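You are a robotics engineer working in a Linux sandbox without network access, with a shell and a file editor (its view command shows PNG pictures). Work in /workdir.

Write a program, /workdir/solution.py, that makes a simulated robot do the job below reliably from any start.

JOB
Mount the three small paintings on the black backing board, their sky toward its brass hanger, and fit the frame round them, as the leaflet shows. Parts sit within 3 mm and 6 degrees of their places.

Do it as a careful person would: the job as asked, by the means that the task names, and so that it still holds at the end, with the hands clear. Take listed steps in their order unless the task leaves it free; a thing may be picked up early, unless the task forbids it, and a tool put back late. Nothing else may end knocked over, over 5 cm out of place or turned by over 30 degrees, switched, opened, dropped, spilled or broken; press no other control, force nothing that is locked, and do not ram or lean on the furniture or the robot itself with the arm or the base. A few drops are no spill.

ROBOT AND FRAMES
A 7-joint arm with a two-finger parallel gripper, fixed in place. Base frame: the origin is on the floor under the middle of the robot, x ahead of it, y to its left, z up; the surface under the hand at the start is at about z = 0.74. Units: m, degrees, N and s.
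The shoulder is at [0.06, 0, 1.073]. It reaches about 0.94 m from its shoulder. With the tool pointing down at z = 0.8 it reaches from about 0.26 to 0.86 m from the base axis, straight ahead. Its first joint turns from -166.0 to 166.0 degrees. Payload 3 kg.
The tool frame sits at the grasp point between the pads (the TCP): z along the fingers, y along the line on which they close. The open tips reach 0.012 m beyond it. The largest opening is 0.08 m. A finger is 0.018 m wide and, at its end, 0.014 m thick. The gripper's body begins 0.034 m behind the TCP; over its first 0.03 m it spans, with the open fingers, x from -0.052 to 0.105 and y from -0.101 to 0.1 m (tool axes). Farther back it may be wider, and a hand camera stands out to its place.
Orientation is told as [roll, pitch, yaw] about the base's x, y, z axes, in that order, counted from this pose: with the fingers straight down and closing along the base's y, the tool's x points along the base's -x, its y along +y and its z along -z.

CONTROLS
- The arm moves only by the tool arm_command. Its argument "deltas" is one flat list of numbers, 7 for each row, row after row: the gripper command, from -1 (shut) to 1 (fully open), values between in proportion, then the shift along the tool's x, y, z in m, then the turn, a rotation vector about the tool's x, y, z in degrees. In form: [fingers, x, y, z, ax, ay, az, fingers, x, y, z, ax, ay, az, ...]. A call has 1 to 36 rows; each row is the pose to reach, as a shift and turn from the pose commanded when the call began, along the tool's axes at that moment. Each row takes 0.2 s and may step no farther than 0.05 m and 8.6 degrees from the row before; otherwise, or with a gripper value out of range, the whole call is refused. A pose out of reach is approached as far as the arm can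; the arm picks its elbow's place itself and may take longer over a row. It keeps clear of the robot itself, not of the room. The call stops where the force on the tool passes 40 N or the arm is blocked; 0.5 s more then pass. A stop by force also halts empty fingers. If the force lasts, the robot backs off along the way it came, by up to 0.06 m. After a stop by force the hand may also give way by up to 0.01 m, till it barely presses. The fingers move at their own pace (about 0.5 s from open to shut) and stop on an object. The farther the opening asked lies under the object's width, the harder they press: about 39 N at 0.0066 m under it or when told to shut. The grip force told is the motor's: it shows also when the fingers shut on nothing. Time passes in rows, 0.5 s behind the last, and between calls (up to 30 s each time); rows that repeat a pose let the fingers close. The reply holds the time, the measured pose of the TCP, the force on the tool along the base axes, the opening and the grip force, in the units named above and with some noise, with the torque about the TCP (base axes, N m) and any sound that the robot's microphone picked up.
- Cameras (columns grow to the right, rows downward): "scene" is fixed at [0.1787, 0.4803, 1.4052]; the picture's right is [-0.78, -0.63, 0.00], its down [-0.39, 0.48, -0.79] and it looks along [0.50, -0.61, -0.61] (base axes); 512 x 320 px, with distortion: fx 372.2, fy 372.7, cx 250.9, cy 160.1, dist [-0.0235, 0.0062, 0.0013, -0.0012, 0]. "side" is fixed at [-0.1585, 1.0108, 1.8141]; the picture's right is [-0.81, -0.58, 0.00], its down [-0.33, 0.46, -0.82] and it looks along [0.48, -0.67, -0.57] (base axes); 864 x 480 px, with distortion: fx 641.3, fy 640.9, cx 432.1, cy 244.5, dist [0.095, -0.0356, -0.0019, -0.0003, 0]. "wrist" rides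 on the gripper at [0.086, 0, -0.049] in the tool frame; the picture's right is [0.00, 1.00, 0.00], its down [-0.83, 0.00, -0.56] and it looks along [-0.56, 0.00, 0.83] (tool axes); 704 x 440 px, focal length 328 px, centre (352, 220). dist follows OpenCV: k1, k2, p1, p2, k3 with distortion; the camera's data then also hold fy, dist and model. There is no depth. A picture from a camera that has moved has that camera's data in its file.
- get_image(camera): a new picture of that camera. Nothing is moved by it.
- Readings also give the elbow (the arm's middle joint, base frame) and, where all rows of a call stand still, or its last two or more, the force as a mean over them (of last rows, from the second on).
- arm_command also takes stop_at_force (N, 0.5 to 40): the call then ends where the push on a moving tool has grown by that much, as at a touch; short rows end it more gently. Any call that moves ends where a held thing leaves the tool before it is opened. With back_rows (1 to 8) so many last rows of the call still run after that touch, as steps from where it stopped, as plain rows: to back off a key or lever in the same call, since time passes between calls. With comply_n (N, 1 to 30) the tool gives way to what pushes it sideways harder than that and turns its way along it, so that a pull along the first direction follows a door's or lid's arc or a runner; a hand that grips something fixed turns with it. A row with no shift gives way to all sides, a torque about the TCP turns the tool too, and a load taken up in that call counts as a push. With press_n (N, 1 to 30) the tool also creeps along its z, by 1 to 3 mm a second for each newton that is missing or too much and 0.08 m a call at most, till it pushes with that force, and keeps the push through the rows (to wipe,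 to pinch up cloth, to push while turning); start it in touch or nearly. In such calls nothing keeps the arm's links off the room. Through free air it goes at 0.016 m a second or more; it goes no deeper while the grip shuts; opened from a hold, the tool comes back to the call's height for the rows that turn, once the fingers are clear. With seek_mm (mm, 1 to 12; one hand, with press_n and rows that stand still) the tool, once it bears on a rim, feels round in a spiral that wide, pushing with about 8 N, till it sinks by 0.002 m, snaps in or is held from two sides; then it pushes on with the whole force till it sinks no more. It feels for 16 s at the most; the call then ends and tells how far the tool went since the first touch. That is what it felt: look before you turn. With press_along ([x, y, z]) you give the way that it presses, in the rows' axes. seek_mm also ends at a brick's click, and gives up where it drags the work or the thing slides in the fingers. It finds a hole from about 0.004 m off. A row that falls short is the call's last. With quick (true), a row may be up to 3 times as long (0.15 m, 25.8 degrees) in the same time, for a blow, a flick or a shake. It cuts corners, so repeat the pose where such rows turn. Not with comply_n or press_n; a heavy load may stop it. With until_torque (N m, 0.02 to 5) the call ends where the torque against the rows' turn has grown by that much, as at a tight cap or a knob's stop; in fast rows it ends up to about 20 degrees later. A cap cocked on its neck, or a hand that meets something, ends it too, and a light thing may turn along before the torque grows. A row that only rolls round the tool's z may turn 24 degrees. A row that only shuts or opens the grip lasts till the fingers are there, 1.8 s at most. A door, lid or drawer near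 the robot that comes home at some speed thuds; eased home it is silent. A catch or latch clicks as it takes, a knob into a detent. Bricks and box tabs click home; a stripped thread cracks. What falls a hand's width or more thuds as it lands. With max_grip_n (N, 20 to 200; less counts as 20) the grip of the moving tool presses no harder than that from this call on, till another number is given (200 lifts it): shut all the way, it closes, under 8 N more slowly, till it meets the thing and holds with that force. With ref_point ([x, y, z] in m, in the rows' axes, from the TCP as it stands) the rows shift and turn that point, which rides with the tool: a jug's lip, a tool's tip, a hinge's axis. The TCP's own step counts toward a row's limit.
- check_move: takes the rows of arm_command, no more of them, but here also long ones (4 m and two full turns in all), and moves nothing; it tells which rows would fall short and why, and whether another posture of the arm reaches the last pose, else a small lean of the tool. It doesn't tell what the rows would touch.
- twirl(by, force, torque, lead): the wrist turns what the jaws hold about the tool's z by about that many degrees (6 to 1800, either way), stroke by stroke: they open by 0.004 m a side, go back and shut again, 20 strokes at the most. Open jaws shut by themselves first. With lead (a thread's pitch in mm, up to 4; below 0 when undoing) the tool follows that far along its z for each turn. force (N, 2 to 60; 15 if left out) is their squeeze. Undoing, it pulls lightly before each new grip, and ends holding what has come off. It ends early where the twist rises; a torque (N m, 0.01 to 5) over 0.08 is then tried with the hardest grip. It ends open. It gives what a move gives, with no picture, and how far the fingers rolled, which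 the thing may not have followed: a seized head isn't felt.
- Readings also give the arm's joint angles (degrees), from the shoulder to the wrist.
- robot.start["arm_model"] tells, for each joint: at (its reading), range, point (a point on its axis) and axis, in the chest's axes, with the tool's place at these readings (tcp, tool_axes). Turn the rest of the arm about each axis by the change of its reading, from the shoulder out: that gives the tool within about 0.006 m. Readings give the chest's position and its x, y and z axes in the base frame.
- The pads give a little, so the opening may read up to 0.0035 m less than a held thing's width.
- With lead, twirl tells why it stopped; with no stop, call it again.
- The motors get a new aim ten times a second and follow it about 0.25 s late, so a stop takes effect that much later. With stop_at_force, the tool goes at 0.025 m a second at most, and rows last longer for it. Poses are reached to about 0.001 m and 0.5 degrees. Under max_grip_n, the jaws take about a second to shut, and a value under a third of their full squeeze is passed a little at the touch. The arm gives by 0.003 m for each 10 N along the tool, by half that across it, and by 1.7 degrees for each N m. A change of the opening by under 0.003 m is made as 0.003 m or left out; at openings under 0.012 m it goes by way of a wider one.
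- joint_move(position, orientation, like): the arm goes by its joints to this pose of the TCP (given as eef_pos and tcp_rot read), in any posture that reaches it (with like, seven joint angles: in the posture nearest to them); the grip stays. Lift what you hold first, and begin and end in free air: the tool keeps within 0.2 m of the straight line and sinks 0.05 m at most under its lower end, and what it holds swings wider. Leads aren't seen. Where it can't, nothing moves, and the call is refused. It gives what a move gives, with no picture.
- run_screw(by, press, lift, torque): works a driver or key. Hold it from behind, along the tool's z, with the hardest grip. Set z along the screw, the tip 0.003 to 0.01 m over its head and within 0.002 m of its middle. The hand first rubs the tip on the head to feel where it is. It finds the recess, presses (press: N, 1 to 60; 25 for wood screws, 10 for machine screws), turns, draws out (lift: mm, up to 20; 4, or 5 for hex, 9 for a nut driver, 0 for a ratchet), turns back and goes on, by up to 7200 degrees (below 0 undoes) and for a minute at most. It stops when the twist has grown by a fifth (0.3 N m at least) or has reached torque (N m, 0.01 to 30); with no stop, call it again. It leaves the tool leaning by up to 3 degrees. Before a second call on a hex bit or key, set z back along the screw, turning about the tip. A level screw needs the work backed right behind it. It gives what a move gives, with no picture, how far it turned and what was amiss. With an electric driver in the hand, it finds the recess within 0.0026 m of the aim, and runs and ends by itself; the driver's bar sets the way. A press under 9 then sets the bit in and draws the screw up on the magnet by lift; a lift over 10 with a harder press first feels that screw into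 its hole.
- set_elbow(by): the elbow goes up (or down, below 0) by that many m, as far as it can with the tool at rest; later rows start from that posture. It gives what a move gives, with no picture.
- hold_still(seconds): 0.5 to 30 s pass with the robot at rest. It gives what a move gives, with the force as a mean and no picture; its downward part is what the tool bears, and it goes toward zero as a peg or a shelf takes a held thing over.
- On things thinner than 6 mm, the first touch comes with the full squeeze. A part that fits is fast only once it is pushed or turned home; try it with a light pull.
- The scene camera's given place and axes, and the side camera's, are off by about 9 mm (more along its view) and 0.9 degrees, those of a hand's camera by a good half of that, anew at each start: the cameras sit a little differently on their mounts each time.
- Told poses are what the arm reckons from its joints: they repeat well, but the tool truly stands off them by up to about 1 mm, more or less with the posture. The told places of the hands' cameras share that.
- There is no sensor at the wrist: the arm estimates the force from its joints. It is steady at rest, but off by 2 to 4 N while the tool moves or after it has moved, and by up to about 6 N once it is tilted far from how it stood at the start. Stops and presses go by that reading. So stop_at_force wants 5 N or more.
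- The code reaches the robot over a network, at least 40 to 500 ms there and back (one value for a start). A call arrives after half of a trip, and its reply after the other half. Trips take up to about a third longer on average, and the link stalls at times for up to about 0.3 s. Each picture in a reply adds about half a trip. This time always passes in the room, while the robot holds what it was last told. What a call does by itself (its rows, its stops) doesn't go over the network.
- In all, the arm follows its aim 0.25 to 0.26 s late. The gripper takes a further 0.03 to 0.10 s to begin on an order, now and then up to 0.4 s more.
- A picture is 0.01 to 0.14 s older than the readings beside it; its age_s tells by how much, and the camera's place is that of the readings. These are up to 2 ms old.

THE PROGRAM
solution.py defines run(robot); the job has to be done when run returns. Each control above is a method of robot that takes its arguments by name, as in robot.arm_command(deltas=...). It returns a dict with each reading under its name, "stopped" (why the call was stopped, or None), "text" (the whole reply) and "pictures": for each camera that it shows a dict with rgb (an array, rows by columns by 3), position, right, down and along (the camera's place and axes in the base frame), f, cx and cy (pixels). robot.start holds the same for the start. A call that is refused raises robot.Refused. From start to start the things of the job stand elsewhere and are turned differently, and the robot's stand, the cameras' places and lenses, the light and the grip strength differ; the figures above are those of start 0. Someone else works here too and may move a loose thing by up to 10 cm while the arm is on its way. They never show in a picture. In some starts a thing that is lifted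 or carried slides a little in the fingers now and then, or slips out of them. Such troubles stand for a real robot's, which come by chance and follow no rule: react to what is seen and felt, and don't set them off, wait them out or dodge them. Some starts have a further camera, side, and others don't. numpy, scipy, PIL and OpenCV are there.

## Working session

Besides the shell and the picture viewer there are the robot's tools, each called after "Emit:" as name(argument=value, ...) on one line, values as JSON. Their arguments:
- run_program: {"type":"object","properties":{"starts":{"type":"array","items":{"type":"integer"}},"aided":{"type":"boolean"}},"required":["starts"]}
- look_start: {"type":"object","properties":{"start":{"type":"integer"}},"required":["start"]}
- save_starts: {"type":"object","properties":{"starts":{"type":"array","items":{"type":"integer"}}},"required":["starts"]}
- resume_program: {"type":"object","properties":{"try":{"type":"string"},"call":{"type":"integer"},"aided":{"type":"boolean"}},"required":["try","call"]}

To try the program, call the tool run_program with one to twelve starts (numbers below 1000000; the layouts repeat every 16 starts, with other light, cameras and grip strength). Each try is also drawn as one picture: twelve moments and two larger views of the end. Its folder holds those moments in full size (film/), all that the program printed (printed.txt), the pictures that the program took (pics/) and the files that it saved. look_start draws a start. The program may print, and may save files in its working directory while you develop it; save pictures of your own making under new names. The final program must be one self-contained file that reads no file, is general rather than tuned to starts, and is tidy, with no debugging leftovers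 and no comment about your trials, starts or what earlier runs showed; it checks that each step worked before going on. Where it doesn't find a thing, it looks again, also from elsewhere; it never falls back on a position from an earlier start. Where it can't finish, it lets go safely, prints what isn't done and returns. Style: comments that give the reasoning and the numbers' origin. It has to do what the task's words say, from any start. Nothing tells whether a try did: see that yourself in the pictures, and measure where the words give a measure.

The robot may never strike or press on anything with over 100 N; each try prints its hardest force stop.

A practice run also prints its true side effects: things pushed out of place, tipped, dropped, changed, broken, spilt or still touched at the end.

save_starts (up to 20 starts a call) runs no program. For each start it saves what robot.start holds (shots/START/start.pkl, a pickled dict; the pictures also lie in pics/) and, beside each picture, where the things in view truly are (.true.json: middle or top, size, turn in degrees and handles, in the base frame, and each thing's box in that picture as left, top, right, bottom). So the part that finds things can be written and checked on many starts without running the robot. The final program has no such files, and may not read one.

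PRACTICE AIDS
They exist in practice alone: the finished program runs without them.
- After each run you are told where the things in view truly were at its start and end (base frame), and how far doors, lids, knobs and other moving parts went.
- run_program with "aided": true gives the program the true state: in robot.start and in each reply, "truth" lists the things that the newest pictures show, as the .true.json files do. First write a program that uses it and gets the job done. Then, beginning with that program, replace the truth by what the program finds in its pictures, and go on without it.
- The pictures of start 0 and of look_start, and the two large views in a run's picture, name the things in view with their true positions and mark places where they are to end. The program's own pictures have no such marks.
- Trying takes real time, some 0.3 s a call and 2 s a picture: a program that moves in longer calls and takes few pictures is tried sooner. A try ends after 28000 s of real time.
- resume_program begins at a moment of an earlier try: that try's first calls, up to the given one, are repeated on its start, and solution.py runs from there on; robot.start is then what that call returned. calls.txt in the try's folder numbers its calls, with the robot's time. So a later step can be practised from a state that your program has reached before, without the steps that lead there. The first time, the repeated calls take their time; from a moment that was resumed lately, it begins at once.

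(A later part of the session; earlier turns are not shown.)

```bash
cd /workdir && cat src/d_job.py | head -420
```

```text
# --------------------------------------------------------------------------- the job

WORK_AREA = (0.25, 0.98, -0.75, 0.75)  # all that the arm can reach of the table
CLEAR = TABLE + 0.05  # nothing on the table but the leaflet stands higher than 37 mm
LEAD_IN = 22 * MM  # room for a finger between a tray and a moulding that is laid beside it
SETBACKS = 20  # so many are put up with before the job is given up

# A way to take a part: the tool's pose in the part's frame as the jaws close, the part's pose in
# the tool's frame once they have squared it, and the opening to come down with.
Grasp = collections.namedtuple("Grasp", "cost tool hold gap")


def grasps(model, pose, crosswise=False):
    """The ways to take a part across its width as it rests, with what speaks against each."""
    _, foot, width, height = stance_of(model, pose)
    length = model.length
    if crosswise:
        foot, length, width = foot @ turn("z", 90), width, length
    elif model in PAINTINGS:  # if its long sides are hemmed in, its ends may be free
        yield from grasps(model, pose, True)
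    reach = length / 2 - (19 if model in PAINTINGS else 30) * MM  # off corners and mitres
    alongs = np.linspace(-reach, reach, 9 if model is LONG else 5)
    # How far the fingertips go below the top. A seated moulding stands only 10 mm above the
    # paintings, so the deeper grasps on it serve just to move it to a better place.
    depths = (12, 9, 6.5) if model in PAINTINGS else (8.5, 12, 16)
    # The jaws square a part that is askew. That lets the hand stay more upright over a leaning
    # part, and lean away from the robot for a far one, whichever way that one lies.
    askews = [(0, 0, 6), (0, 0, 3)]  # roll, yaw and the play (mm) beside each pad
    if model is not LONG:
        askews += [(0, yaw, 3) for yaw in (-50, -34, -18, 18, 34, 50)]
    if abs(roll_of(pose @ foot)) > 8:
        askews += [(-roll_of(pose @ foot) / 2, 0, play) for play in (6, 3)]
    for flip, lean, depth, (roll, yaw, play) in itertools.product(
            (0, 180), (0, -8, 8, -16, 16, -25, 25, 35, 45), depths, askews):
        slant = np.radians(abs(roll) + abs(yaw))
        gap = width / np.cos(slant) + 28 * MM * np.tan(slant) + 2 * play * MM
        if gap > 0.082 or (abs(lean) > 16 and depth < 10):  # or only the pads' corners would hold
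            continue
        tip = FINGERTIP * np.cos(np.radians(lean)) + 9 * MM * np.sin(np.radians(abs(lean)))
        hand = flat(0, 0, height / 2 - depth * MM + tip, flip) @ turn("y", lean) @ DOWN
        askew = turn("xz", (roll, yaw)) @ hand
        cost = (abs(lean) / 15 + abs(roll) / 15 + abs(yaw) / 9 + (play < 6) * 0.5 + 2 * crosswise
                + abs(roll_of(pose @ foot @ askew @ DOWN)) / 8)
        if model in PAINTINGS:  # its low sides want all of the pads, and may stay rolled in them
            cost += abs(depth - depths[0]) / 4 + abs(roll) / 4
        for along in alongs:
            middle = foot @ shift(along, 0, height / 2)
            yield Grasp(cost + 3 * abs(along) / length, middle @ askew, inv(middle @ hand),
                        min(gap, 0.08))


def gripped_width(model, hold):
    return np.ptp(carry(hold, model.corners)[:, 1])


def seen_free(views, points, masks):
    """For each point, whether some picture shows free ground behind it."""
    return np.max([sample(mask * view.open, view.pixels(points))
                   for view, mask in zip(views, masks)], axis=0) > 0.5


def drawn_up(tool, height):
    """The tool's pose moved upward, but in the plane of the pads, so that they touch nothing."""
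    upward = UP - tool[2, 1] * tool[:3, 1]
    return shift(*(upward * height / upward[2])) @ tool


class Job:
    def __init__(self, robot):
        self.arm = Arm(robot)
        self.board = None  # the board's pose
        self.leaflet = []  # (model, pose) of the leaflet, once it has been seen
        self.seated = set()  # the steps whose parts have been seen in their places
        self.loose = []  # (model, pose) of the parts that lie about
        self.wide = []  # the latest wide views
        self.grasp = None  # how the held part was taken
        self.hold = None  # its pose in the tool's frame, as last measured
        self.stance = None  # how it rested when it was taken
        self.failed = []  # tool poses at which a grasp has failed
        self.setbacks = 0

    # ---- what is where

    def riders(self):
        return [STEPS[step] for step in sorted(self.seated)]

    def assembly(self):
        return [(BOARD, self.board)] + [(model, self.board @ at) for model, at in self.riders()]

    def open_steps(self):
        return [step for step in range(len(STEPS)) if step not in self.seated]

    def unlocated(self, model):
        """How many parts of this kind are neither seated nor known to lie somewhere."""
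        return (sum(STEPS[step][0] is model for step in self.open_steps())
                - sum(kind is model for kind, _ in self.loose))

    def in_the_way(self, step, model, pose):
        """Whether a loose part lies in this step's seat, or in the fingers' room beside it."""
        part, seat = STEPS[step]
        points = carry(inv(self.board @ seat) @ pose, model.points)[:, :2]
        return (np.abs(points) < (part.length / 2 + 5 * MM, part.width / 2 + 25 * MM)).all(1).any()

    def meets_assembly(self, points):
        """Which points lie in the board, its pegs or a seated part, or within 1 mm of the board."""
        local = carry(inv(self.board), points)
        return occupied(local, self.riders()) | np.any(
            [solid.holds(local, 1.5 * MM) for solid in BOARD.solids], axis=0)

    def held(self, view):
        return [(self.arm.load, view.tool @ self.hold)] if self.arm.load else []

    def clear_of_leaflet(self, tool):
        points = np.r_[BODY, finger_corners(0.08, 1), finger_corners(0.08, -1)]
        if self.arm.load:
            points = np.r_[points, carry(self.hold, self.arm.load.corners)]
        return not occupied(carry(tool, points), self.leaflet, 12 * MM).any()

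    def route(self, goal):
        """Stops on the way through free air; none if there is no way.

        Where the leaflet or the arm's reach forbids the straight way, the tool turns nearer to
        the robot.
        """
        start = self.arm.tool
        backs = sorted(itertools.product((0, 0.06, 0.12, 0.18, 0.24), repeat=2), key=sum)
        for first, last in backs:
            stops = [drawn_back(start, first)] * bool(first) + [drawn_back(goal, last)] * bool(last)
            stops.append(goal)
            if all(self.clear_of_leaflet(pose) and reachable(pose, 0.3)
                   for a, b in zip([start] + stops, stops)
                   for pose in between(a, b, np.linspace(0.1, 1, 16))):
                return stops
        return []

    def can_go(self, above, goal):
        stops = self.route(above)
        return bool(stops) and self.arm.can_go(*stops, goal)

    def go(self, goal):
        stops = self.route(goal)
        if not stops:
            raise Trouble("there is no free way for the hand")
        for stop in stops:
            self.arm.move(stop)

    def ease_posture(self):
        """Turning the wrist to and fro winds up the shoulder; in the end that cuts the reach."""
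        if abs(self.arm.joints[2]) > 45:
            self.go(REST)
            self.arm.unwind()

    def look_at(self, target, distance, down, turn_by=0):
        """A picture of the target; from nearer the robot, or less steep, if the arm needs that."""
        outward = turn("z", azimuth(target))[:3, 0]
        choices = itertools.product(np.arange(-0.1, 0.21, 0.02), range(0, down - 35, 8))
        for back, flatter in sorted(choices, key=lambda c: abs(c[0]) + c[1] / 400):
            tool = aim(target - back * outward, distance, azimuth(target) + turn_by, down - flatter)
            if reachable(tool) and self.clear_of_leaflet(tool) and tool[2, 3] > CLEAR + 0.03:
                self.go(tool)
                break
        return self.arm.look()

    def look_twice(self, target, distance, apart_by):
        """Two views, apart both along and across the line of sight: each edge gets its height."""
        across = turn("z", azimuth(target))[:3, 1] * apart_by / 2
        return [self.look_at(target - across, distance, 52),
                self.look_at(target + across, distance, 84)]

    def find_board(self, views):
        """Search the whole table for the board, with whatever sits on it by now."""
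        pattern = [mark for mark in BOARD.pattern
                   if not occupied(np.array([*mark[:2], 17]) * MM, self.riders(), 6 * MM)]
        for model, at in self.riders():
            pattern += [(*np.round(carry(at, np.array(mark[:3]) * MM) / MM)[:2], mark[2] + 9,
                         *mark[3:]) for mark in model.pattern if mark[4] > 0]
        (score, guess), = search(views, pattern, WORK_AREA, TABLE)
        # The height is left free, as the camera may not be calibrated yet.
        found = fit(views, BOARD, guess, lying(guess, 20, 5, 0.5, 10), (), 12 * MM, self.riders())
        if score > 0.7 and found.share > 0.6:
            self.board = flat(*found.pose[:2, 3], TABLE, yaw_of(found.pose))
            return True
        return False

    def seek_board(self):
        for x, y in ((0.64, 0), (0.62, -0.3), (0.62, 0.3), (0.48, 0)):
            self.go(aim((x, y, TABLE), 0.55, 0, 72))
            picture = self.arm.picture()
            if self.arm.camera.table is None:
                self.arm.camera.balance(picture)
            view = View(self.arm.camera, picture, self.arm.gap)
            if self.find_board([view]):
                return view
        raise Trouble("the backing board was not found")

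    def track_board(self, views, hidden, radius, yaw_slack):
        """Refit the board near its last pose; tells whether it was still there.

        Mouldings sit on their pegs within 0.4 mm and count as part of the board. Paintings have
        1.2 mm of play, so they only hide it. The height is left as free as the arm is unsure of
        its own: else edges that are seen at a slant would draw the board aside.
        """
        guess = flat(*self.board[:2, 3], TABLE, yaw_of(self.board))
        paintings = [part for part in self.assembly() if part[0] in PAINTINGS]
        found = fit(views, BOARD, guess, lying(guess, 3, 1, 0.01, yaw_slack), [*hidden, *paintings],
                    radius, [part for part in self.riders() if part[0] not in PAINTINGS])
        if found.share > 0.6:
            self.board = found.pose
        return found.share > 0.6

    def find_leaflet(self, views):
        x, y = self.board[:2, 3]
        (score, pose), = search(views, LEAFLET_PATTERN, (x, x + 0.35, y - 0.25, y + 0.25), TABLE,
                                turn_step=2)
        if score > 0.5:
            self.leaflet = [(LEAFLET, pose @ LEAFLET_AXES)]

    def calibrate(self):
        """Find how the camera really sits: seen from all round, the board must stay put.

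        Views on one circle can't tell a turn of the camera from a turn of the board, so the far
        view is used as well, and the near ones aim beside the board's middle.
        """
        camera = self.arm.camera
        views = [self.seek_board()]
        self.find_leaflet(views)
        views += [self.look_at(self.board[:3, 3] + (0, side, 0), 0.25, down, by) for by, down, side
                  in ((-90, 56, -0.04), (180, 66, 0.04), (90, 56, -0.04), (0, 75, 0.04))]
        pose = self.board
        for radius in (20 * MM, 4 * MM):
            pose = fit(views, BOARD, pose, lying(pose, 20, 0.02, 0.01, 5), (), radius,
                       calibrate=True).pose
        if min(fit([view], BOARD, pose, slack(0.01, 0.01), (), MM).share for view in views) < 0.5:
            camera.error = np.eye(4)
            raise Trouble("the board moved while the camera was calibrated")
        self.board, camera.calibrated = pose, True

    def look_round(self):
        """A wide view to either side of the board, from another angle after each setback."""
        x, y = self.board[:2, 3]
        down, turn_by = ((72, 0), (66, 15), (76, -15))[self.setbacks % 3]
        self.wide = [self.look_at((x + 0.01, y + side, TABLE), 0.5, down, turn_by)
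                     for side in (-0.27, 0.27)]
        self.find_leaflet(self.wide)

    def add_loose(self, views, model, area, floor=TRAY_TOP, cell=4 * MM):
        """Note the parts of this kind that the views show, but no more than are missing."""
        if self.unlocated(model):
            known = self.assembly() + self.leaflet + self.loose
            fits = find_parts(views, model, area, known, floor, cell)
            self.loose += [(model, found.pose) for found in fits[:self.unlocated(model)]]

    def survey(self, wanted):
        """Find the loose parts; if a wanted one doesn't show, look closer, patch by patch."""
        x, y = self.board[:2, 3]
        self.look_round()
        self.loose = []
        for model in (*PAINTINGS, LONG, SHORT):
            self.add_loose(self.wide, model, WORK_AREA)
        patches = [(px, y + side) for side in (-0.2, -0.45, 0.2, 0.45) for px in (0.45, 0.72)]
        for px, py in [(x, y)] + patches:
            if not self.unlocated(wanted):
                return
            views = [self.look_at((px, py + side, TABLE), 0.3, down)
                     for side, down in ((-0.05, 60), (0.05, 76))]
            area = (px - 0.2, px + 0.2, py - 0.2, py + 0.2)
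            for floor in TRAY_TOP + np.array([0, 14, 28]) * MM:  # it may lie on other parts
                self.add_loose(views, wanted, area, floor, 3 * MM)
        if not any(model is wanted for model, _ in self.loose):
            raise Trouble(f"no loose {wanted.name} was found")

    def inspect(self, step):
        """Measure which parts sit in their places, up to and including this step."""
        steps = self.seated | set(range(step + 1))
        for apart_by in (0.12, -0.12, 0.16):
            views = self.look_twice(self.board[:3, 3] + 0.015 * UP, 0.25, apart_by)
            expected = [(STEPS[i][0], self.board @ STEPS[i][1]) for i in steps - self.seated]
            if not self.track_board(views, expected, 10 * MM, 1):
                self.seek_board()
                continue
            sitting = {i for i in steps if self.sits(i, views, steps)}
            if sitting >= self.seated or apart_by > 0.12:  # a seated part gets a second look
                self.seated = sitting
                return
        raise Trouble("the board could not be measured")

    def sits(self, step, views, steps):
        model, seat = STEPS[step]
        others = [(BOARD, self.board)] + [(STEPS[i][0], self.board @ STEPS[i][1])
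                                          for i in steps - {step}]
        found = fit(views, model, self.board @ seat, slack(1.5, 2), others, 3 * MM)
        error = inv(self.board @ seat) @ found.pose
        # Down on its block or pegs, a part has only 1.2 mm and 3 degrees of play, well within what
        # the job allows. If it isn't down, one end at least stands 7 mm too high. The limits lie
        # between, since at the board's ends this measure can be 2.5 mm off along the line of sight.
        raised = (carry(error, model.corners) - model.corners)[:, 2].max()
        return (found.share > 0.55 and raised < 4.5 * MM and np.hypot(*error[:2, 3]) < 4 * MM
                and abs(yaw_of(error)) < 6 and is_it(views, model, found.pose, others))

    # ---- taking a part

    def can_mount(self, step, hold):
        """Whether the hand, holding the part so, has the reach and room to seat it."""
        model, seat = STEPS[step]
        tool = self.board @ seat @ inv(hold)
        ends = carry(hold, model.corners)[:, 0]
        # One end has to be in the picture, which stops 88 mm from the TCP, to fix it lengthwise.
        # And the pads, 9 mm to either side of the TCP, have to lie wholly on the part.
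        if not (9 * MM < ends.max() < 88 * MM and ends.min() < -9 * MM):
            return False
        hand = np.r_[finger_points(gripped_width(model, hold) + 8 * MM), BODY]
        early = shift(z=1.5 * MM) @ tool  # it may be let go that much above its seat
        return (reachable(tool) and tilt_of(tool @ DOWN) < 20
                and not self.meets_assembly(carry(early, hand)).any())

    def choose_grasp(self, model, pose, views, suits):
        """The best grasp of the part at `pose`; one whose hold `suits` what follows, if any."""
        # Wood and paint mark what is in the way, except where the exact shape is known.
        exact = [carry(at, thing.corners) for thing, at in [(model, pose)] + self.assembly()]
        ground = [np.max([1 - np.maximum(view.cue("wood"), view.cue("paint"))]
                         + [view.outline(corners, 1) for corners in exact], 0) for view in views]
        table = [view.cue("table") for view in views]

        def drawbacks(grasp):
            tool = pose @ grasp.tool
            if not (reachable(tool, 0.35) and reachable(drawn_up(tool, 0.05), 0.35)
                    and self.clear_of_leaflet(tool)):
                return np.inf
            points = carry(tool, np.r_[finger_points(grasp.gap), finger_points(grasp.gap + 3 * MM),
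                                       BODY])
            height = points[:, 2] - 1.5 * MM  # the arm and the pictures may be that far off
            if (height.min() < TABLE
                    or (~seen_free(views, points, table) & (height < TRAY_TOP)).any()):
                return np.inf
            low = points[height < max(CLEAR - 13 * MM, height.min() + 0.01)]
            blocked = (~seen_free(views, low, ground) | self.meets_assembly(low)).sum()
            cost = min(0.5 * blocked, 10) + 0.02 * blocked + 3 * (not reachable(tool))
            cost += np.interp(strain(tool), (0, 0.9, 1), (0, 0.5, 4))
            cost += sum(3 for other in self.failed if all(np.less(apart(tool, other), (0.008, 12))))
            if not suits(grasp.hold):  # it will only be carried elsewhere: the deeper the better
                cost += 4 + 100 * (inv(stance_of(model, pose).foot) @ grasp.tool)[2, 3]
            return cost

        # Best first: a grasp's drawbacks are worked out only when it comes to the top.
        queue = [(grasp.cost, i, grasp, False) for i, grasp in enumerate(grasps(model, pose))]
        heapq.heapify(queue)
        refusals = 0
        while queue[0][0] < np.inf and refusals < 25:
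            cost, i, grasp, judged = queue[0]
            tool = pose @ grasp.tool
            if judged and self.can_go(drawn_up(tool, 0.05), tool):
                return grasp._replace(cost=cost)
            refusals += judged
            cost = np.inf if judged else cost + drawbacks(grasp)
            heapq.heapreplace(queue, (cost, i, grasp, True))
        raise Trouble(f"the {model.name} is out of reach")

    def examine(self, model, pose):
        """Two close views from either side of a loose part; it may have been moved meanwhile."""
        for _ in range(3):
            middle = model.middle(pose)
            views = self.look_twice(middle, 0.3 if model is LONG else 0.22, 0.1)
            x, y = middle[:2]
            others = [part for part in self.loose if part[0] is not model]
            fits = find_parts(views, model, (x - 0.13, x + 0.13, y - 0.13, y + 0.13),
                              self.assembly() + self.leaflet + others,
                              max(carry(pose, model.corners)[:, 2].min(), TRAY_TOP), 3 * MM)
            if not fits:
                break
            moved, pose = min(((apart(found.pose, pose)[0], found.pose) for found in fits),
                              key=lambda pair: pair[0])
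            if moved < 0.04:
                return pose, views
        raise Trouble(f"the {model.name} is not where it was")

    def take(self, model, pose, views, suits):
        """Grip the part and lift it clear."""
        arm = self.arm
        grasp = self.choose_grasp(model, pose, views, suits)
        self.failed.append(pose @ grasp.tool)  # until it has worked
        self.go(drawn_up(pose @ grasp.tool, 0.05))
        view = arm.look()
        others = self.assembly() + self.loose
        if fit([view], model, pose, slack(0.5, 0.5), others, 2 * MM).share < 0.6:
            raise Trouble(f"the {model.name} has been moved")
        tool = fit(views + [view], model, pose, slack(3, 3), others, 2 * MM).pose @ grasp.tool
        arm.open_to(grasp.gap)
        arm.move(drawn_up(tool, 0.022))
        if arm.feel(tool, step=3 * MM) and apart(arm.tool, tool)[0] > 2.5 * MM:
            raise Trouble(f"the fingers met something beside the {model.name}")
        arm.open_to(0)
        if abs(arm.gap - gripped_width(model, grasp.hold)) > 2.5 * MM:
            raise Trouble(f"the grip on the {model.name} reads {arm.gap / MM:.0f} mm")
        self.failed.pop()
        arm.load, self.grasp, self.hold = model, grasp, grasp.hold
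        self.stance = stance_of(model, pose)
        self.lift()
        self.measure_hold(arm.look())

    def lift(self):
        """Straight up, until the part and the hand are above all that lies about."""
        points = np.r_[carry(self.hold, self.arm.load.corners), BODY]
        self.arm.rise(max(CLEAR - carry(self.arm.tool, points)[:, 2].min(), 2 * MM))

    def measure_hold(self, view):
        """See how the part sits in the fingers; it can only slide and swing between the pads."""
        model, pads = self.arm.load, shift(z=7 * MM)  # the middle of where the pads touch it
        slid = untwist(self.hold @ inv(self.grasp.hold)) * (1, 0, 1, 0, 1, 0)
        hold = twist(slid) @ self.grasp.hold

        def fit_from(guess, radius):
            return fit([view], model, guess, slack((4, 1, 1.5), (0.4, 6, 0.4)), self.assembly(),
                       radius, pivot=inv(hold) @ pads)

        def merit(found):  # not the share alone: with its end out of view a part has little to miss
            return found.hits * found.share ** 2

        best = fit_from(view.tool @ hold, 3 * MM)
        if best.share < 0.88:
            slides = [shift(x * MM, 0, z * MM) @ turn("y", swing)
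```

```bash
cd /workdir && sed -n 420,710p src/d_job.py
```

```text
            slides = [shift(x * MM, 0, z * MM) @ turn("y", swing)
                      for x in (0, -4, 4, -10, 10, -17, 17) for z in (0, 4)
                      for swing in (0, -5, 5, -11, 11, -18, 18)]
            rival = max((fit_from(view.tool @ slide @ hold, 5 * MM) for slide in slides), key=merit)
            if merit(rival) > 1.2 * merit(best):
                best = rival
        best = fit_from(best.pose, 2 * MM)
        if best.share < 0.55:
            raise Trouble(f"the {model.name} can't be made out in the fingers")
        self.hold = inv(view.tool) @ best.pose

    # ---- putting it down

    def lay_down(self, place):
        """Set the held part down as it rested before, with the middle of its foot at `place`."""
        arm = self.arm
        self.go(shift(z=CLEAR - place[2, 3]) @ place @ inv(self.hold @ self.stance.foot))
        self.measure_hold(arm.look())
        arm.move(shift(z=0.02) @ place @ inv(self.hold @ self.stance.foot))
        self.let_go()
        return place @ inv(self.stance.foot)

    def can_lay(self, place, held_foot):
        tool = place @ inv(held_foot)
        return reachable(tool) and reachable(shift(z=0.05) @ tool) and self.clear_of_leaflet(tool)

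    def set_aside(self):
        """Lay the held part on free, level ground from where it is easy to take."""
        model, arm, held_foot = self.arm.load, self.arm, self.hold @ self.stance.foot
        x, y = model.length / 2 + 0.02, self.stance.width / 2 + 0.03  # with room for the fingers
        footprint = grid(np.linspace(-x, x, 15), np.linspace(-y, y, 7), (0,))
        grounds = [(TABLE, [view.cue("table") for view in self.wide]),
                   (TRAY_TOP, [view.cue("tray") for view in self.wide])]
        choices = []
        spots = grid(np.arange(0.4, 0.71, 0.03), np.arange(-0.51, 0.52, 0.03), range(0, 360, 30))
        for (x, y, yaw), (floor, masks) in itertools.product(spots, grounds):
            place = flat(x, y, floor, yaw)
            if np.hypot(x, y) < 0.72 and self.can_lay(place, held_foot):
                hand = carry(place @ inv(held_foot), BODY)
                points = np.r_[carry(place, footprint), hand[hand[:, 2] < CLEAR - 12 * MM]]
                distance, angle = way_length(arm.tool, place @ inv(held_foot))
                awkward = abs((yaw - azimuth((x, y)) + 45) % 180 - 90) / 400
                choices.append((distance + angle / 600 + awkward
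                                + 0.05 * (~seen_free(self.wide, points, masks)).sum(), place))
        for _, place in sorted(choices, key=lambda choice: choice[0])[:12]:
            if self.can_go(shift(z=0.05) @ place @ inv(held_foot), place @ inv(held_foot)):
                return self.lay_down(place)
        raise Trouble(f"there is no room to lay the {model.name} down")

    def let_go(self):
        """Lower the held part until it rests on whatever is below, and open."""
        arm = self.arm
        low = carry(arm.tool @ self.hold, arm.load.corners)[:, 2].min()
        if low > CLEAR + 0.01:
            arm.rise(CLEAR - low)
            low = CLEAR
        arm.feel(shift(z=TABLE - 2 * MM - low) @ arm.tool, 6, 2 * MM)
        self.release()

    def release(self):
        self.arm.open_to(self.arm.gap + 8 * MM)
        self.arm.rise(0.05)

    def line_up(self, step, offset):
        """Bring the part to an offset from its seat, measuring it and the board in one picture."""
        arm, seat = self.arm, STEPS[step][1]
        for _ in range(4):
            if not self.can_mount(step, self.hold):
                return False
            self.go(self.board @ seat @ offset @ inv(self.hold))
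            view = arm.look()
            self.measure_hold(view)
            # This picture shows one end of the board only, which tells little of its yaw.
            if not self.track_board([view], self.held(view), 5 * MM, 0.1):
                raise Trouble("the board is not where it was")
            distance, angle = apart(view.tool @ self.hold, self.board @ seat @ offset)
            if distance < 2 * MM and angle < 1.5:
                return self.can_mount(step, self.hold)
        return False

    def mount(self, step):
        """Seat the held part and let go; False if it has to be taken anew for that."""
        model, seat = STEPS[step]
        arm = self.arm
        # A short moulding comes down 4 mm outside its place, clear of the long ones' mitres.
        outside = -4 * MM if model is SHORT else 0
        # The parts drop in from about 1.2 mm off. If one catches, the next try is aimed beside.
        for x, y in ((0, 0), (0, 0), (0, 1), (0, -1), (1, 0), (-1, 0)):
            if not (self.line_up(step, shift(0, outside, CLEAR - TABLE - PLATE_TOP))
                    and self.line_up(step, shift(0, outside, PEG_HEIGHT + 4 * MM))):
                break
            goal = self.board @ seat @ shift(x * MM, y * MM) @ inv(self.hold)
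            arm.move(shift(z=PEG_HEIGHT + 2 * MM) @ goal)
            arm.feel(shift(z=-1.5 * MM) @ goal)
            # A part that has caught on a peg or block stands 7 mm high at that end, so at least
            # half of that in its middle. It may have swung in the fingers, so it is measured anew.
            self.measure_hold(arm.look())
            error = inv(self.board @ seat) @ arm.tool @ self.hold
            if abs(error[2, 3]) < 2.5 * MM and tilt_of(error) < 5:
                self.release()
                return True
            self.lift()
        self.lift()
        return False

    # ---- standing a moulding up

    def free_edges(self, model, pose):
        """Spots on the trays' edges with room to tip the moulding over them, the freest first.

        Each is the tray's pose and, in its frame, a pose at table level with +y toward the tray.
        """
        x, y = model.length / 2 + 0.008, LEAD_IN + 0.034
        outside = np.r_[grid(np.linspace(-x, x, 21), np.linspace(-y, -0.012, 6), (0,)),
                        grid((-0.015, 0, 0.015), (-y - 0.01, -y - 0.02), (0,))]
        inside = np.r_[grid(np.linspace(-x, x, 21), (0.006, 0.018, 0.03), (0.006,)),
                       grid((-0.015, 0, 0.015), np.linspace(0.04, 0.08, 5), (0.006,))]
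        own = [view.outline(carry(pose, model.corners), 2) for view in self.wide]
        table = [np.maximum(view.cue("table"), mask) for view, mask in zip(self.wide, own)]
        ground = [np.maximum(view.cue("tray"), mask) for view, mask in zip(self.wide, table)]
        spots = [flat(along, -0.15, 0, 0) for along in np.linspace(-0.08, 0.08, 9)]
        spots += [flat(0.11 * side, along, 0, 90 * side) for side in (-1, 1)
                  for along in np.linspace(-0.12, 0.08, 11)]
        choices, y = [], self.board[1, 3]
        for area in ((0.4, 0.9, y - 0.45, y - 0.15), (0.4, 0.9, y + 0.15, y + 0.45)):
            (score, guess), = search(self.wide, TRAY.pattern, area, TABLE, cell=6 * MM)
            tray = fit(self.wide, TRAY, guess, lying(guess, 10, 0.05, 0.01, 5), self.loose, 12 * MM)
            for spot in spots if score > 0.6 and tray.share > 0.5 else ():
                blocked = ((~seen_free(self.wide, carry(tray.pose @ spot, outside), table)).sum()
                           + (~seen_free(self.wide, carry(tray.pose @ spot, inside), ground)).sum())
                # A push aimed at the tray's middle doesn't turn it.
                cost = blocked + 10 * abs(inv(spot)[0, 3]) + 2 * apart(tray.pose @ spot, pose)[0]
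                if reachable(tray.pose @ spot @ flat(0, 0, 0.03, 0) @ DOWN) or reachable(
                        tray.pose @ spot @ flat(0, 0, 0.03, 180) @ DOWN):
                    choices.append((cost, tray.pose, spot))
        choices.sort(key=lambda choice: choice[0])
        return [choice[1:] for choice in choices if choice[0] < choices[0][0] + 4]

    def stand_up(self, model, pose):
        """Give a moulding that isn't upright a quarter turn about its length; tells its new pose.

        The hand can't roll far enough for that before its body meets the table, and a push alone
        only slides the moulding. So it is laid beside a tray, holes toward it, and tipped over the
        tray's edge.
        """
        self.look_round()
        edges = self.free_edges(model, pose)
        pose, views = self.examine(model, pose)
        stance = stance_of(model, pose)
        if not stance.quarters:
            return pose
        beside = flat(0, -LEAD_IN - stance.width / 2, 0, 0 if stance.quarters > 0 else 180)

        def in_reach(hold):
            return [(tray, spot) for tray, spot in edges
                    if self.can_lay(tray @ spot @ beside, hold @ stance.foot)]

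        self.take(model, pose, views, in_reach)
        if not in_reach(self.hold):
            return self.set_aside()
        tray, spot = in_reach(self.hold)[0]
        pose = self.lay_down(tray @ spot @ beside)
        views = self.look_twice(carry(tray, spot[:3, 3]), 0.3 if model is LONG else 0.22, 0.1)
        part = fit(views, model, pose, lying(pose, 3, 1, 1, 3), self.loose, 5 * MM)
        tray = fit(views, TRAY, tray, lying(tray, 3, 0.05, 0.01, 1),
                   self.loose + self.assembly() + [(model, part.pose)], 5 * MM)
        if part.share < 0.6 or tray.share < 0.5:
            raise Trouble(f"the {model.name} does not lie beside the tray")
        x, y, _ = carry(inv(tray.pose @ spot), model.middle(part.pose))
        edge = tray.pose @ spot @ shift(x)
        self.tip_over(edge, y - stance.width / 2, stance.width)
        # It now stands on the tray, just inside the edge.
        middle = edge @ shift(0, stance.height / 2 + 6 * MM, TRAY_TOP - TABLE + stance.width / 2)
        return (middle @ turn("x", -90) @ flat(0, 0, -stance.height / 2, yaw_of(beside))
                @ inv(stance.foot))

    def tip_over(self, edge, back, width):
        """With one pad, slide the moulding up to the tray and roll it over the tray's top edge.

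        `back` is the y of its rear face in the edge's frame. The pad goes on an arc round that
        edge and a few millimetres further: the light tray gives way, which keeps the moulding
        gently pinched between the two whatever the errors.
        """
        arm, gap = self.arm, width + 12 * MM
        flip = min((0, 180), key=lambda yaw: abs(wrist_turn(edge @ turn("z", yaw) @ DOWN) - 45))

        def pad_at(y, z):
            return edge @ flat(0, y + gap / 2, z + FINGERTIP, flip) @ DOWN

        start = pad_at(back - 6 * MM, 10 * MM)  # the other finger passes 4 mm over the tray
        self.go(shift(z=0.04) @ start)
        arm.open_to(gap)
        if arm.feel(start, step=3 * MM):
            raise Trouble("the fingers met something beside the tray")
        arm.feel(pad_at(1.5 * MM - width, 10 * MM), 12, 3 * MM)
        angles = np.radians(np.linspace(12, 100, 19))
        radii = width + np.linspace(0.3, 1.2, 19) * MM
        ahead = np.interp(angles, (0, 1.2), (1.5 * MM, 4.5 * MM))
        path = list(zip(ahead - radii * np.cos(angles), 6 * MM + radii * np.sin(angles)))
        # It may still jut out so far that it would rock back. So the fingertip, 2 mm too low and
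        # thus bearing down with some 6 N, draws it further onto the tray.
        path += [(y * MM, width + 4 * MM) for y in range(12, 25, 3)]
        arm.send([pad_at(y, z) for y, z in path], stop_at_force=18)
        arm.rise(0.04)

    # ---- the whole

    def do_step(self, step):
        model, seat = STEPS[step]
        if self.unlocated(model):
            self.survey(model)

        def rank(index):
            """What lies in the way goes first; else a part that is upright and near its seat."""
            kind, pose = self.loose[index]
            return (not self.in_the_way(step, kind, pose), kind is not model, tilt_of(pose) > 45,
                    apart(pose, self.board @ seat)[0])

        kind, pose = self.loose.pop(min(range(len(self.loose)), key=rank))
        if kind is not model:
            self.take(kind, *self.examine(kind, pose), lambda hold: False)
            self.set_aside()
            raise Trouble(f"a {kind.name} lay in the way of the {model.name}")
        for _ in range(6):
            self.arm.open_to(0.08)
            self.ease_posture()
            pose, views = self.examine(model, pose)
            if stance_of(model, pose).quarters:
                pose = self.stand_up(model, pose)
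                continue
            self.take(model, pose, views, lambda hold: self.can_mount(step, hold))
            if self.mount(step):
                break
            pose = self.set_aside()
        self.arm.open_to(0.08)
        self.inspect(step)
        if step not in self.seated:
            raise Trouble(f"the {model.name} does not sit in its place")

    def free_hand(self):
        """After a setback: lay down what is held, open without sweeping anything away, rise."""
        arm = self.arm
        if arm.load:
            try:
                self.lift()
                self.set_aside()
            except Trouble:
                if arm.load:
                    self.let_go()
        elif arm.tool[2, 3] < CLEAR + 0.02:
            arm.open_to(arm.gap + 4 * MM)
            arm.rise(0.05)
        arm.open_to(0.08)

    def work(self):
        while self.setbacks < SETBACKS:
            try:
                self.free_hand()
                self.ease_posture()
                if not self.arm.camera.calibrated:
                    self.calibrate()
                elif self.open_steps():
                    self.loose = []
                    self.inspect(self.open_steps()[0])
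                while self.open_steps():
                    self.do_step(self.open_steps()[0])
                return
            except Trouble as trouble:
                self.setbacks += 1
                print(f"Setback: {trouble}.")


def run(robot):
    job = Job(robot)
    job.work()
    try:
        job.free_hand()
        job.go(REST)
    except Trouble as trouble:
        print(f"Could not draw the hand back: {trouble}.")
    for step in job.open_steps():
        print(f"Not done: the {STEPS[step][0].name} is not in its place.")
    if not job.open_steps():
        print("Done: the paintings and the frame sit in their places.")
```

```bash
cd /workdir && cat src/b_vision.py
```

```text
# --------------------------------------------------------------------------- pictures

def ramp(value, zero, one):
    return np.clip((value - zero) / (one - zero), 0, 1)


def colour_cues(rgb):
    """How well (0 to 1) each pixel fits each cue; `rgb` is 1, 1, 1 on the bare table.

    Ratios of the channels hardly change with light and shade. With u = log(R/G) and
    v = log(G/B), the hue v/u is 0.75 on a tray, 1.1 to 1.5 on wood and 2.7 on gilt. Grey
    things lie at (u, v) = (0.08, -0.03), the green hill at (-0.6, 0.7), the boat's sky at
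    v = -0.35 and the sea at v = -0.7. The board is 0.43 times as bright as the table.
    """
    log = np.log(rgb + 0.01)
    u, v, bright = log[..., 0] - log[..., 1], log[..., 1] - log[..., 2], rgb.max(-1)
    hue = v / np.maximum(u, 0.05)
    neutral = ramp(np.hypot(u - 0.06, v + 0.02), 0.24, 0.14)
    yellowish = ramp(hue, 0.88, 1.05) * ramp(v, 0.12, 0.22) * ramp(u, -0.05, 0.03)
    cue = {
        "wood": yellowish * ramp(u, 0.6, 0.5),
        "gilt": yellowish * ramp(hue, 1.6, 2.0),
        "grey": neutral * ramp(bright, 0.2, 0.35),
        "black": neutral * ramp(bright, 0.68, 0.55),
        "tray": ramp(hue, 1.05, 0.88) * ramp(hue, 0.3, 0.5) * ramp(u, 0.15, 0.25),
        "table": ramp(np.hypot(u, v), 0.12, 0.06) * ramp(bright, 0.35, 0.5),
        "paper": neutral * ramp(u, 0.03, 0.07) * ramp(bright, 0.6, 0.8),
        "green": ramp(u, -0.15, -0.3) * ramp(v, 0.2, 0.35),
        "warm": yellowish * ramp(bright, 0.7, 0.9),
        "sky": ramp(v, -0.12, -0.2) * ramp(v, -0.58, -0.48) * ramp(u, 0.1, 0.0),
        "sea": ramp(v, -0.48, -0.58) * ramp(u, 0.0, -0.15),
    }
    cue["paint"] = np.minimum(cue["green"] + cue["warm"] + cue["sky"] + cue["sea"], 1)
    return np.stack([cue[name] for name in CUES], -1).astype(np.float32)


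def finger_corners(gap, side):
    """A finger in the tool frame: 18 x 14 mm at its tip, thicker toward the gripper's body."""
    corners = np.r_[grid((-9, 9), (0, 14), (12,)), grid((-11, 11), (0, 27), (-34,))] * MM
    return (corners + (0, gap / 2, 0)) * (1, side, 1)


def pose_of_picture(picture):
    axes = np.c_[picture["right"], picture["down"], picture["along"]]
    pose = shift(*picture["position"])
    pose[:3, :3] = Rotation.from_matrix(axes).as_matrix()
    return pose


class Camera:
    """What is common to all wrist pictures: the mounting and the colour of the table."""

    def __init__(self, picture, tool):
        self.told_mount = inv(tool) @ pose_of_picture(picture)
        self.error = np.eye(4)  # from the told pose to the true one
        self.calibrated = False
        self.table = None

    def balance(self, picture):
        """The table fills most of a wide view, so the median is its colour."""
        self.table = np.median(picture["rgb"].reshape(-1, 3), axis=0).astype(np.float32)


class View:
    """One wrist picture."""

    def __init__(self, camera, picture, gap):
        self.camera, self.focal = camera, picture["f"]
        self.centre = np.array([picture["cx"], picture["cy"]]) - 0.5  # pixel centres at integers
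        self.told = pose_of_picture(picture)
        self.tool = self.told @ inv(camera.told_mount)
        rgb = picture["rgb"].astype(np.float32) / camera.table
        self.cues = colour_cues(cv2.GaussianBlur(rgb, (0, 0), 0.7))
        # Edges are measured with the gamma undone, else the lens's blur widens bright things.
        self.light = cv2.GaussianBlur(rgb ** 2.2, (0, 0), 0.7)
        self.open = np.zeros(rgb.shape[:2], np.float32)  # 1 where no finger is in the way
        self.open[3:-3, 3:-3] = 1
        for side in (-1, 1):
            self.open[self.outline(carry(self.tool, finger_corners(gap, side)), 6)] = 0

    @property
    def pose(self):
        return self.told @ self.camera.error

    def pixels(self, points):
        seen = carry(inv(self.pose), points)
        depth = np.maximum(seen[..., 2:], 0.005)  # what lies behind lands far outside the picture
        return (seen[..., :2] / depth * self.focal + self.centre).astype(np.float32)

    def outline(self, points, grow=0):
        """The mask of the points' convex hull, grown by so many pixels."""
        hull = np.round(cv2.convexHull(self.pixels(points)) * 8).astype(np.int32)
        mask = cv2.fillConvexPoly(np.zeros(self.open.shape, np.uint8), hull, 1, shift=3)
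        if grow:
            cv2.polylines(mask, [hull], True, 1, 2 * grow, shift=3)
        return mask > 0

    def cue(self, name):
        return np.ascontiguousarray(self.cues[..., CUES.index(name)])

    def shows(self, points, things=()):
        """Which points are in the picture, behind neither a finger nor a (model, pose) thing."""
        shown = sample(self.open, self.pixels(points)) > 0.99
        for model, pose in things:
            eye, local = carry(inv(pose), self.pose[:3, 3]), carry(inv(pose), points[shown])
            shown[shown] = ~np.any([solid.hides(eye, local) for solid in model.solids], axis=0)
        return shown


def sample(image, pixels):
    if not len(pixels):
        return np.zeros(pixels.shape[:-1] + image.shape[2:])
    flat_pixels = pixels.reshape(len(pixels), -1, 2).astype(np.float32)
    values = cv2.remap(image, flat_pixels, None, cv2.INTER_LINEAR)
    return values.reshape(pixels.shape[:-1] + image.shape[2:])


# --------------------------------------------------------------------------- finding

def search(views, pattern, area, floor, known=(), count=1, cell=4 * MM, turn_step=5):
    """The best places for a colour pattern in area = (x0, x1, y0, y1), as (score, flat pose).

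    The pictures are mapped onto level planes, in which the pattern is tried at every cell and
    turn. A perfect match scores 1. The `known` things are left out of the pictures.
    """
    pad = int(max(np.hypot(x, y) for x, y, *_ in pattern) * MM / cell) + 1
    xs = np.arange(area[0] - pad * cell, area[1] + pad * cell, cell)
    ys = np.arange(area[2] - pad * cell, area[3] + pad * cell, cell)
    plans = {}
    for z in {mark[2] for mark in pattern}:
        plane = np.stack(np.meshgrid(xs, ys, floor + z * MM, indexing="ij"), -1)[:, :, 0]
        # Taken 3 mm lower, so that known things whose tops lie in the plane are left out too.
        shown = [view.shows(plane - 3 * MM * UP, known) for view in views]
        for cue in {mark[3] for mark in pattern if mark[2] == z}:
            total = sum(mask * sample(view.cue(cue), view.pixels(plane))
                        for view, mask in zip(views, shown))
            plans[z, cue] = (total + 0.005) / (sum(shown) + 0.01)  # unseen counts as a half
    nx, ny = len(xs) - 2 * pad, len(ys) - 2 * pad
    best, best_yaw = np.full((nx, ny), -1e3), np.zeros((nx, ny))
    places = np.array([(x, y, 0) for x, y, *_ in pattern]) * MM / cell
    for yaw in np.arange(0, 360, turn_step):
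        score = np.zeros((nx, ny), np.float32)
        cells = np.round(carry(turn("z", yaw), places)).astype(int) + pad
        for (i, j, _), (_, _, z, cue, weight) in zip(cells, pattern):
            score += weight * plans[z, cue][i:i + nx, j:j + ny]
        best_yaw[score > best] = yaw
        best = np.maximum(best, score)
    best /= sum(max(mark[4], 0) for mark in pattern)
    found, near = [], int(20 * MM / cell)
    for _ in range(count):
        i, j = np.unravel_index(best.argmax(), best.shape)
        found.append((best[i, j], flat(xs[i + pad], ys[j + pad], floor, best_yaw[i, j])))
        best[max(i - near, 0):i + near + 1, max(j - near, 0):j + near + 1] = -1e3
    return found


def find_edges(view, model, pose, things, radius):
    """Look for the model's edges within `radius` (m) of where `pose` puts them.

    Creases between faces of one colour are easily mistaken; they are used only when close.
    Returns the model's points in view, the pixels found, the edges' normals in the picture,
    and which of the points met an edge at all.
    """
    eye = view.pose[:3, 3]
    sight = carry(inv(pose), eye) - model.points
    distance = np.linalg.norm(sight, axis=1)
    scale = view.focal / distance  # pixels per metre
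    # How wide (pixels) the faces beside each edge look, taking them as deep as their solid is
    # high. A face under 4 pixels is a sliver in shade; the edge of its wide neighbour shows.
    facing = np.einsum("nfk,nk->nf", model.normals, sight) / distance[:, None]
    widths = facing * (model.depths * scale)[:, None]
    sliver = 4 * model.creased
    front = widths.argmax(1)
    outline = (widths.min(1) < sliver) | (model.cues[:, 0] != model.cues[:, 1])
    use = (widths.max(1) > sliver) | (facing.max(1) > 0.5)
    use &= outline | (model.creased & (radius < 2.5 * MM))
    use &= (model.spans * scale > 4) & (model.spans > radius)  # else it can't be told apart
    points = carry(pose, model.points)
    pixels = view.pixels(points)
    along = view.pixels(carry(pose, model.points + MM * model.tangents)) - pixels
    stretch = np.linalg.norm(along, axis=1) / MM  # pixels per metre along the edge
    stride = np.minimum(8 // (model.pitches * stretch + 1e-6) + 1, 4)  # some 8 pixels apart
    use &= (stretch > 0.25 * scale) & (model.ranks % stride == stride // 2)
    use[use] = view.shows(points[use], things)
    if not use.any():
        return np.zeros((0, 3)), np.zeros((0, 2)), np.zeros((0, 2)), np.zeros(0, bool)

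    index = np.flatnonzero(use)
    pixels, along, front, outline = pixels[use], along[use], front[use], outline[use]
    along /= np.linalg.norm(along, axis=1, keepdims=True)
    # The normal points away from the face that is turned most to the camera.
    normal = np.c_[-along[:, 1], along[:, 0]] * (1 - 2 * front[:, None])

    reach = max(2.0, radius * np.median(scale[use]))
    offsets = np.arange(-np.ceil(reach) - 2, np.ceil(reach) + 2.1, 0.5)
    line = pixels[:, None] + offsets[:, None] * normal[:, None]
    colour = np.mean([sample(view.light, line + k * along[:, None]) for k in (-1.5, 0, 1.5)], 0)
    rise = np.linalg.norm(colour[:, 6:-2] - colour[:, 2:-6], axis=-1)
    contrast = rise / (2.2 * np.sqrt(colour[:, 4:-4].max(-1) + 0.01))  # as the eye would rate it
    # An edge counts by its contrast, if the right colour lies inside it. On an outline it
    # counts less if the same colour lies outside too: that would be wood grain or a brush stroke.
    own = np.zeros(line.shape[:2], np.float32)
    for cue in np.unique(model.cues[index, front]):
        rows = model.cues[index, front] == cue
        own[rows] = sample(view.cue(CUES[cue]), line[rows])
    inside, outside = own[:, :-8], own[:, 8:]
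    offsets = offsets[4:-4]
    merit = np.sqrt(contrast) * (0.1 + inside) * (1 - 0.7 * outside * outline[:, None])
    merit *= np.exp(-0.5 * (offsets / reach) ** 2) * (sample(view.open, line)[:, 4:-4] > 0.99)
    peak = np.zeros_like(merit, bool)
    peak[:, 1:-1] = (rise[:, 1:-1] >= rise[:, :-2]) & (rise[:, 1:-1] > rise[:, 2:])
    at = np.clip((merit * peak).argmax(1), 1, len(offsets) - 2)
    rows = np.arange(len(index))
    before, top, after = (rise[rows, at + k] for k in (-1, 0, 1))
    # Strong colours bleed across an edge by 2 pixels or so. Wood grain has a contrast of 0.02.
    coloured = np.maximum(inside[rows, at], inside[rows, np.maximum(at - 3, 0)]) > 0.2
    met = peak[rows, at] & coloured & (contrast[rows, at] > 0.04)
    offset = offsets[at] + 0.25 * (before - after) / np.minimum(before - 2 * top + after, -1e-6)
    return model.points[index], pixels + offset[:, None] * normal, normal, met


def slack(shifts, turns):
    """How far (mm, degrees) a pose may be from its first guess, along the thing's own axes."""
    return np.r_[np.broadcast_to(shifts, 3) * MM, np.radians(np.broadcast_to(turns, 3))]


def lying(pose, across, up, tilt, yaw):
    """The slack of a thing that rests on something, whichever of its faces is down."""
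    upward = pose[2, :3] ** 2
    return slack(across + (up - across) * upward, tilt + (yaw - tilt) * upward)


# `hits` counts the edge points that were met within a pixel or 0.6 mm, `share` is their share.
Fit = collections.namedtuple("Fit", "pose hits share")


def fit(views, model, guess, spread, others=(), radius=8 * MM, riders=(), pivot=shift(),
        calibrate=False):
    """Move the model until its edges lie on those in the pictures (Gauss-Newton, robust).

    `others` are things that may hide it, `riders` things that sit on it and move with it.
    `spread` is the slack of `pivot`, a pose in the model's frame. With `calibrate`, the camera's
    mounting error is fitted along with the pose.
    """
    pose = guess = guess @ pivot
    camera = views[0].camera
    error_before = camera.error
    firm = 1 / np.r_[spread, slack(10, 1.5) if calibrate else slack(1e-6, 1e-6)] ** 2
    members = [(member, inv(pivot) @ place) for member, place in [(model, shift()), *riders]]
    radii = [radius]
    while radii[-1] > 0.7 * MM:
        radii.append(radii[-1] * 0.6)
    for radius in radii + radii[-1:]:
        things = [(member, pose @ place) for member, place in members] + list(others)
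        edges = [(view, place, *find_edges(view, member, pose @ place, things, radius))
                 for view in views for member, place in members]
        for _ in range(4):
            slopes, misses, hits, weights = [], [], [], []
            for view, place, points, pixels, normal, met in edges:
                points, to_camera = carry(place, points), inv(view.pose) @ pose
                seen = carry(to_camera, points)
                scale = view.focal / seen[:, 2]
                miss = ((seen[:, :2] * scale[:, None] + view.centre - pixels) * normal).sum(1)
                slope = scale[:, None] * np.c_[normal, -(normal * seen[:, :2]).sum(1) / seen[:, 2]]
                own = slope @ to_camera[:3, :3]
                slopes.append(np.c_[own, np.cross(points, own), -slope, np.cross(slope, seen)])
                misses.append(miss)
                hits.append(met & (np.abs(miss) < np.maximum(1, 0.6 * MM * scale)))
                weights.append(met / (1 + (miss / np.maximum(0.5, 0.35 * radius * scale)) ** 2))
            slope, miss, hit, weight = map(np.concatenate, (slopes, misses, hits, weights))
            off = np.r_[untwist(inv(guess) @ pose), untwist(inv(error_before) @ camera.error)]
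            step = -np.linalg.solve((slope.T * weight) @ slope + np.diag(firm),
                                    slope.T @ (weight * miss) + firm * off)
            pose = pose @ twist(step[:6])
            if calibrate:
                camera.error = camera.error @ twist(step[6:])
    return Fit(pose @ inv(pivot), hit.sum(), hit.sum() / max(len(hit), 20))


def likeness(views, model, pose, known=()):
    """How well (0 to 1) the colours on a part's faces are those of its markings."""
    points, normals, cues, wanted = map(np.array, zip(*model.markings))
    found = np.full(len(points), -1.0)
    for view in views:  # glare can wash a colour out in one view, so the best view counts
        sight = carry(inv(pose), view.pose[:3, 3]) - points
        facing = (sight * normals).sum(1) > 0.2 * np.linalg.norm(sight, axis=1)
        pixels = view.pixels(carry(pose, points))
        shown = facing & view.shows(carry(pose, points), known)
        for cue in set(cues):
            marks = shown & (cues == cue)
            found[marks] = np.maximum(found, sample(view.cue(cue), pixels))[marks]
    seen = found >= 0
    if seen.sum() < 3:
        return 0
    # A whole strip of gilt that is missing, or in the wrong place, takes half off a moulding.
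    right = found[seen & wanted].mean() if (seen & wanted).sum() > 2 else 1
    if wanted.all():  # a painting: half of it at least has to show
        return right * min(1, 2 * seen.mean())
    return 0.5 + 0.5 * right - 0.5 * found[seen & ~wanted].sum() / wanted.sum()


def is_it(views, model, pose, known=()):
    """Whether the part at the pose is this one, the right way round, and no other painting."""
    rivals = [likeness(views, other, pose @ turn("z", yaw), known)
              for other in PAINTINGS for yaw in (0, 180) if model in PAINTINGS]
    return likeness(views, model, pose, known) >= max(rivals + [0.7])


def attitudes(model, guess, rolls, alongs):
    """The ways a part may lie where its pattern was found: a moulding rolled, or end for end."""
    if model in PAINTINGS:
        return [guess @ turn("x", roll) for roll in rolls if abs(roll) < 45]
    poses = []
    for yaw, roll, along in itertools.product((0, 180), rolls, alongs):
        rolled = turn("x", roll) @ shift(z=-model.height / 2)
        lowest = carry(rolled, model.corners)[:, 2].min()
        poses.append(guess @ flat(along, 0, -lowest, yaw) @ rolled)
    return poses


def find_parts(views, model, area, known, floor=TRAY_TOP, cell=4 * MM, count=5):
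    """The fits of all parts of one kind in the area that are not yet known, the best first."""
    def merit(found):
        leaning = abs((roll_of(found.pose) + 45) % 90 - 45) > 15  # rare, so it needs more proof
        return found.share + 0.5 * likeness(views, model, found.pose, known) - 0.08 * leaning

    fits = []
    for score, guess in search(views, model.pattern, area, floor, known, count, cell):
        taken = list(known) + [(model, found.pose) for found in fits]
        if score < 0.55 or occupied(guess[:3, 3] + 10 * MM * UP, taken):
            continue
        tries = []
        # First as if it lay on one of its faces; if that fits only in part, leaning as well.
        for rolls, alongs in (((0, 90, -90, 180), (0,)), (range(-150, 181, 30), (-0.012, 0.012))):
            rough = [fit(views, model, pose, lying(pose, 10, 4, 3, 8), known, 12 * MM)
                     for pose in attitudes(model, guess, rolls, alongs)]
            tries += [fit(views, model, found.pose, slack(10, 8), known, 4 * MM)
                      for found in sorted(rough, key=merit)[-3:]]
            best = max(tries, key=merit)
            if not 0.45 < best.share < 0.85:
                break
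        if (best.share > 0.6 and is_it(views, model, best.pose, known)
                and not occupied(model.middle(best.pose), taken)):
            fits.append(best)
    return sorted(fits, key=lambda found: -found.share)
```

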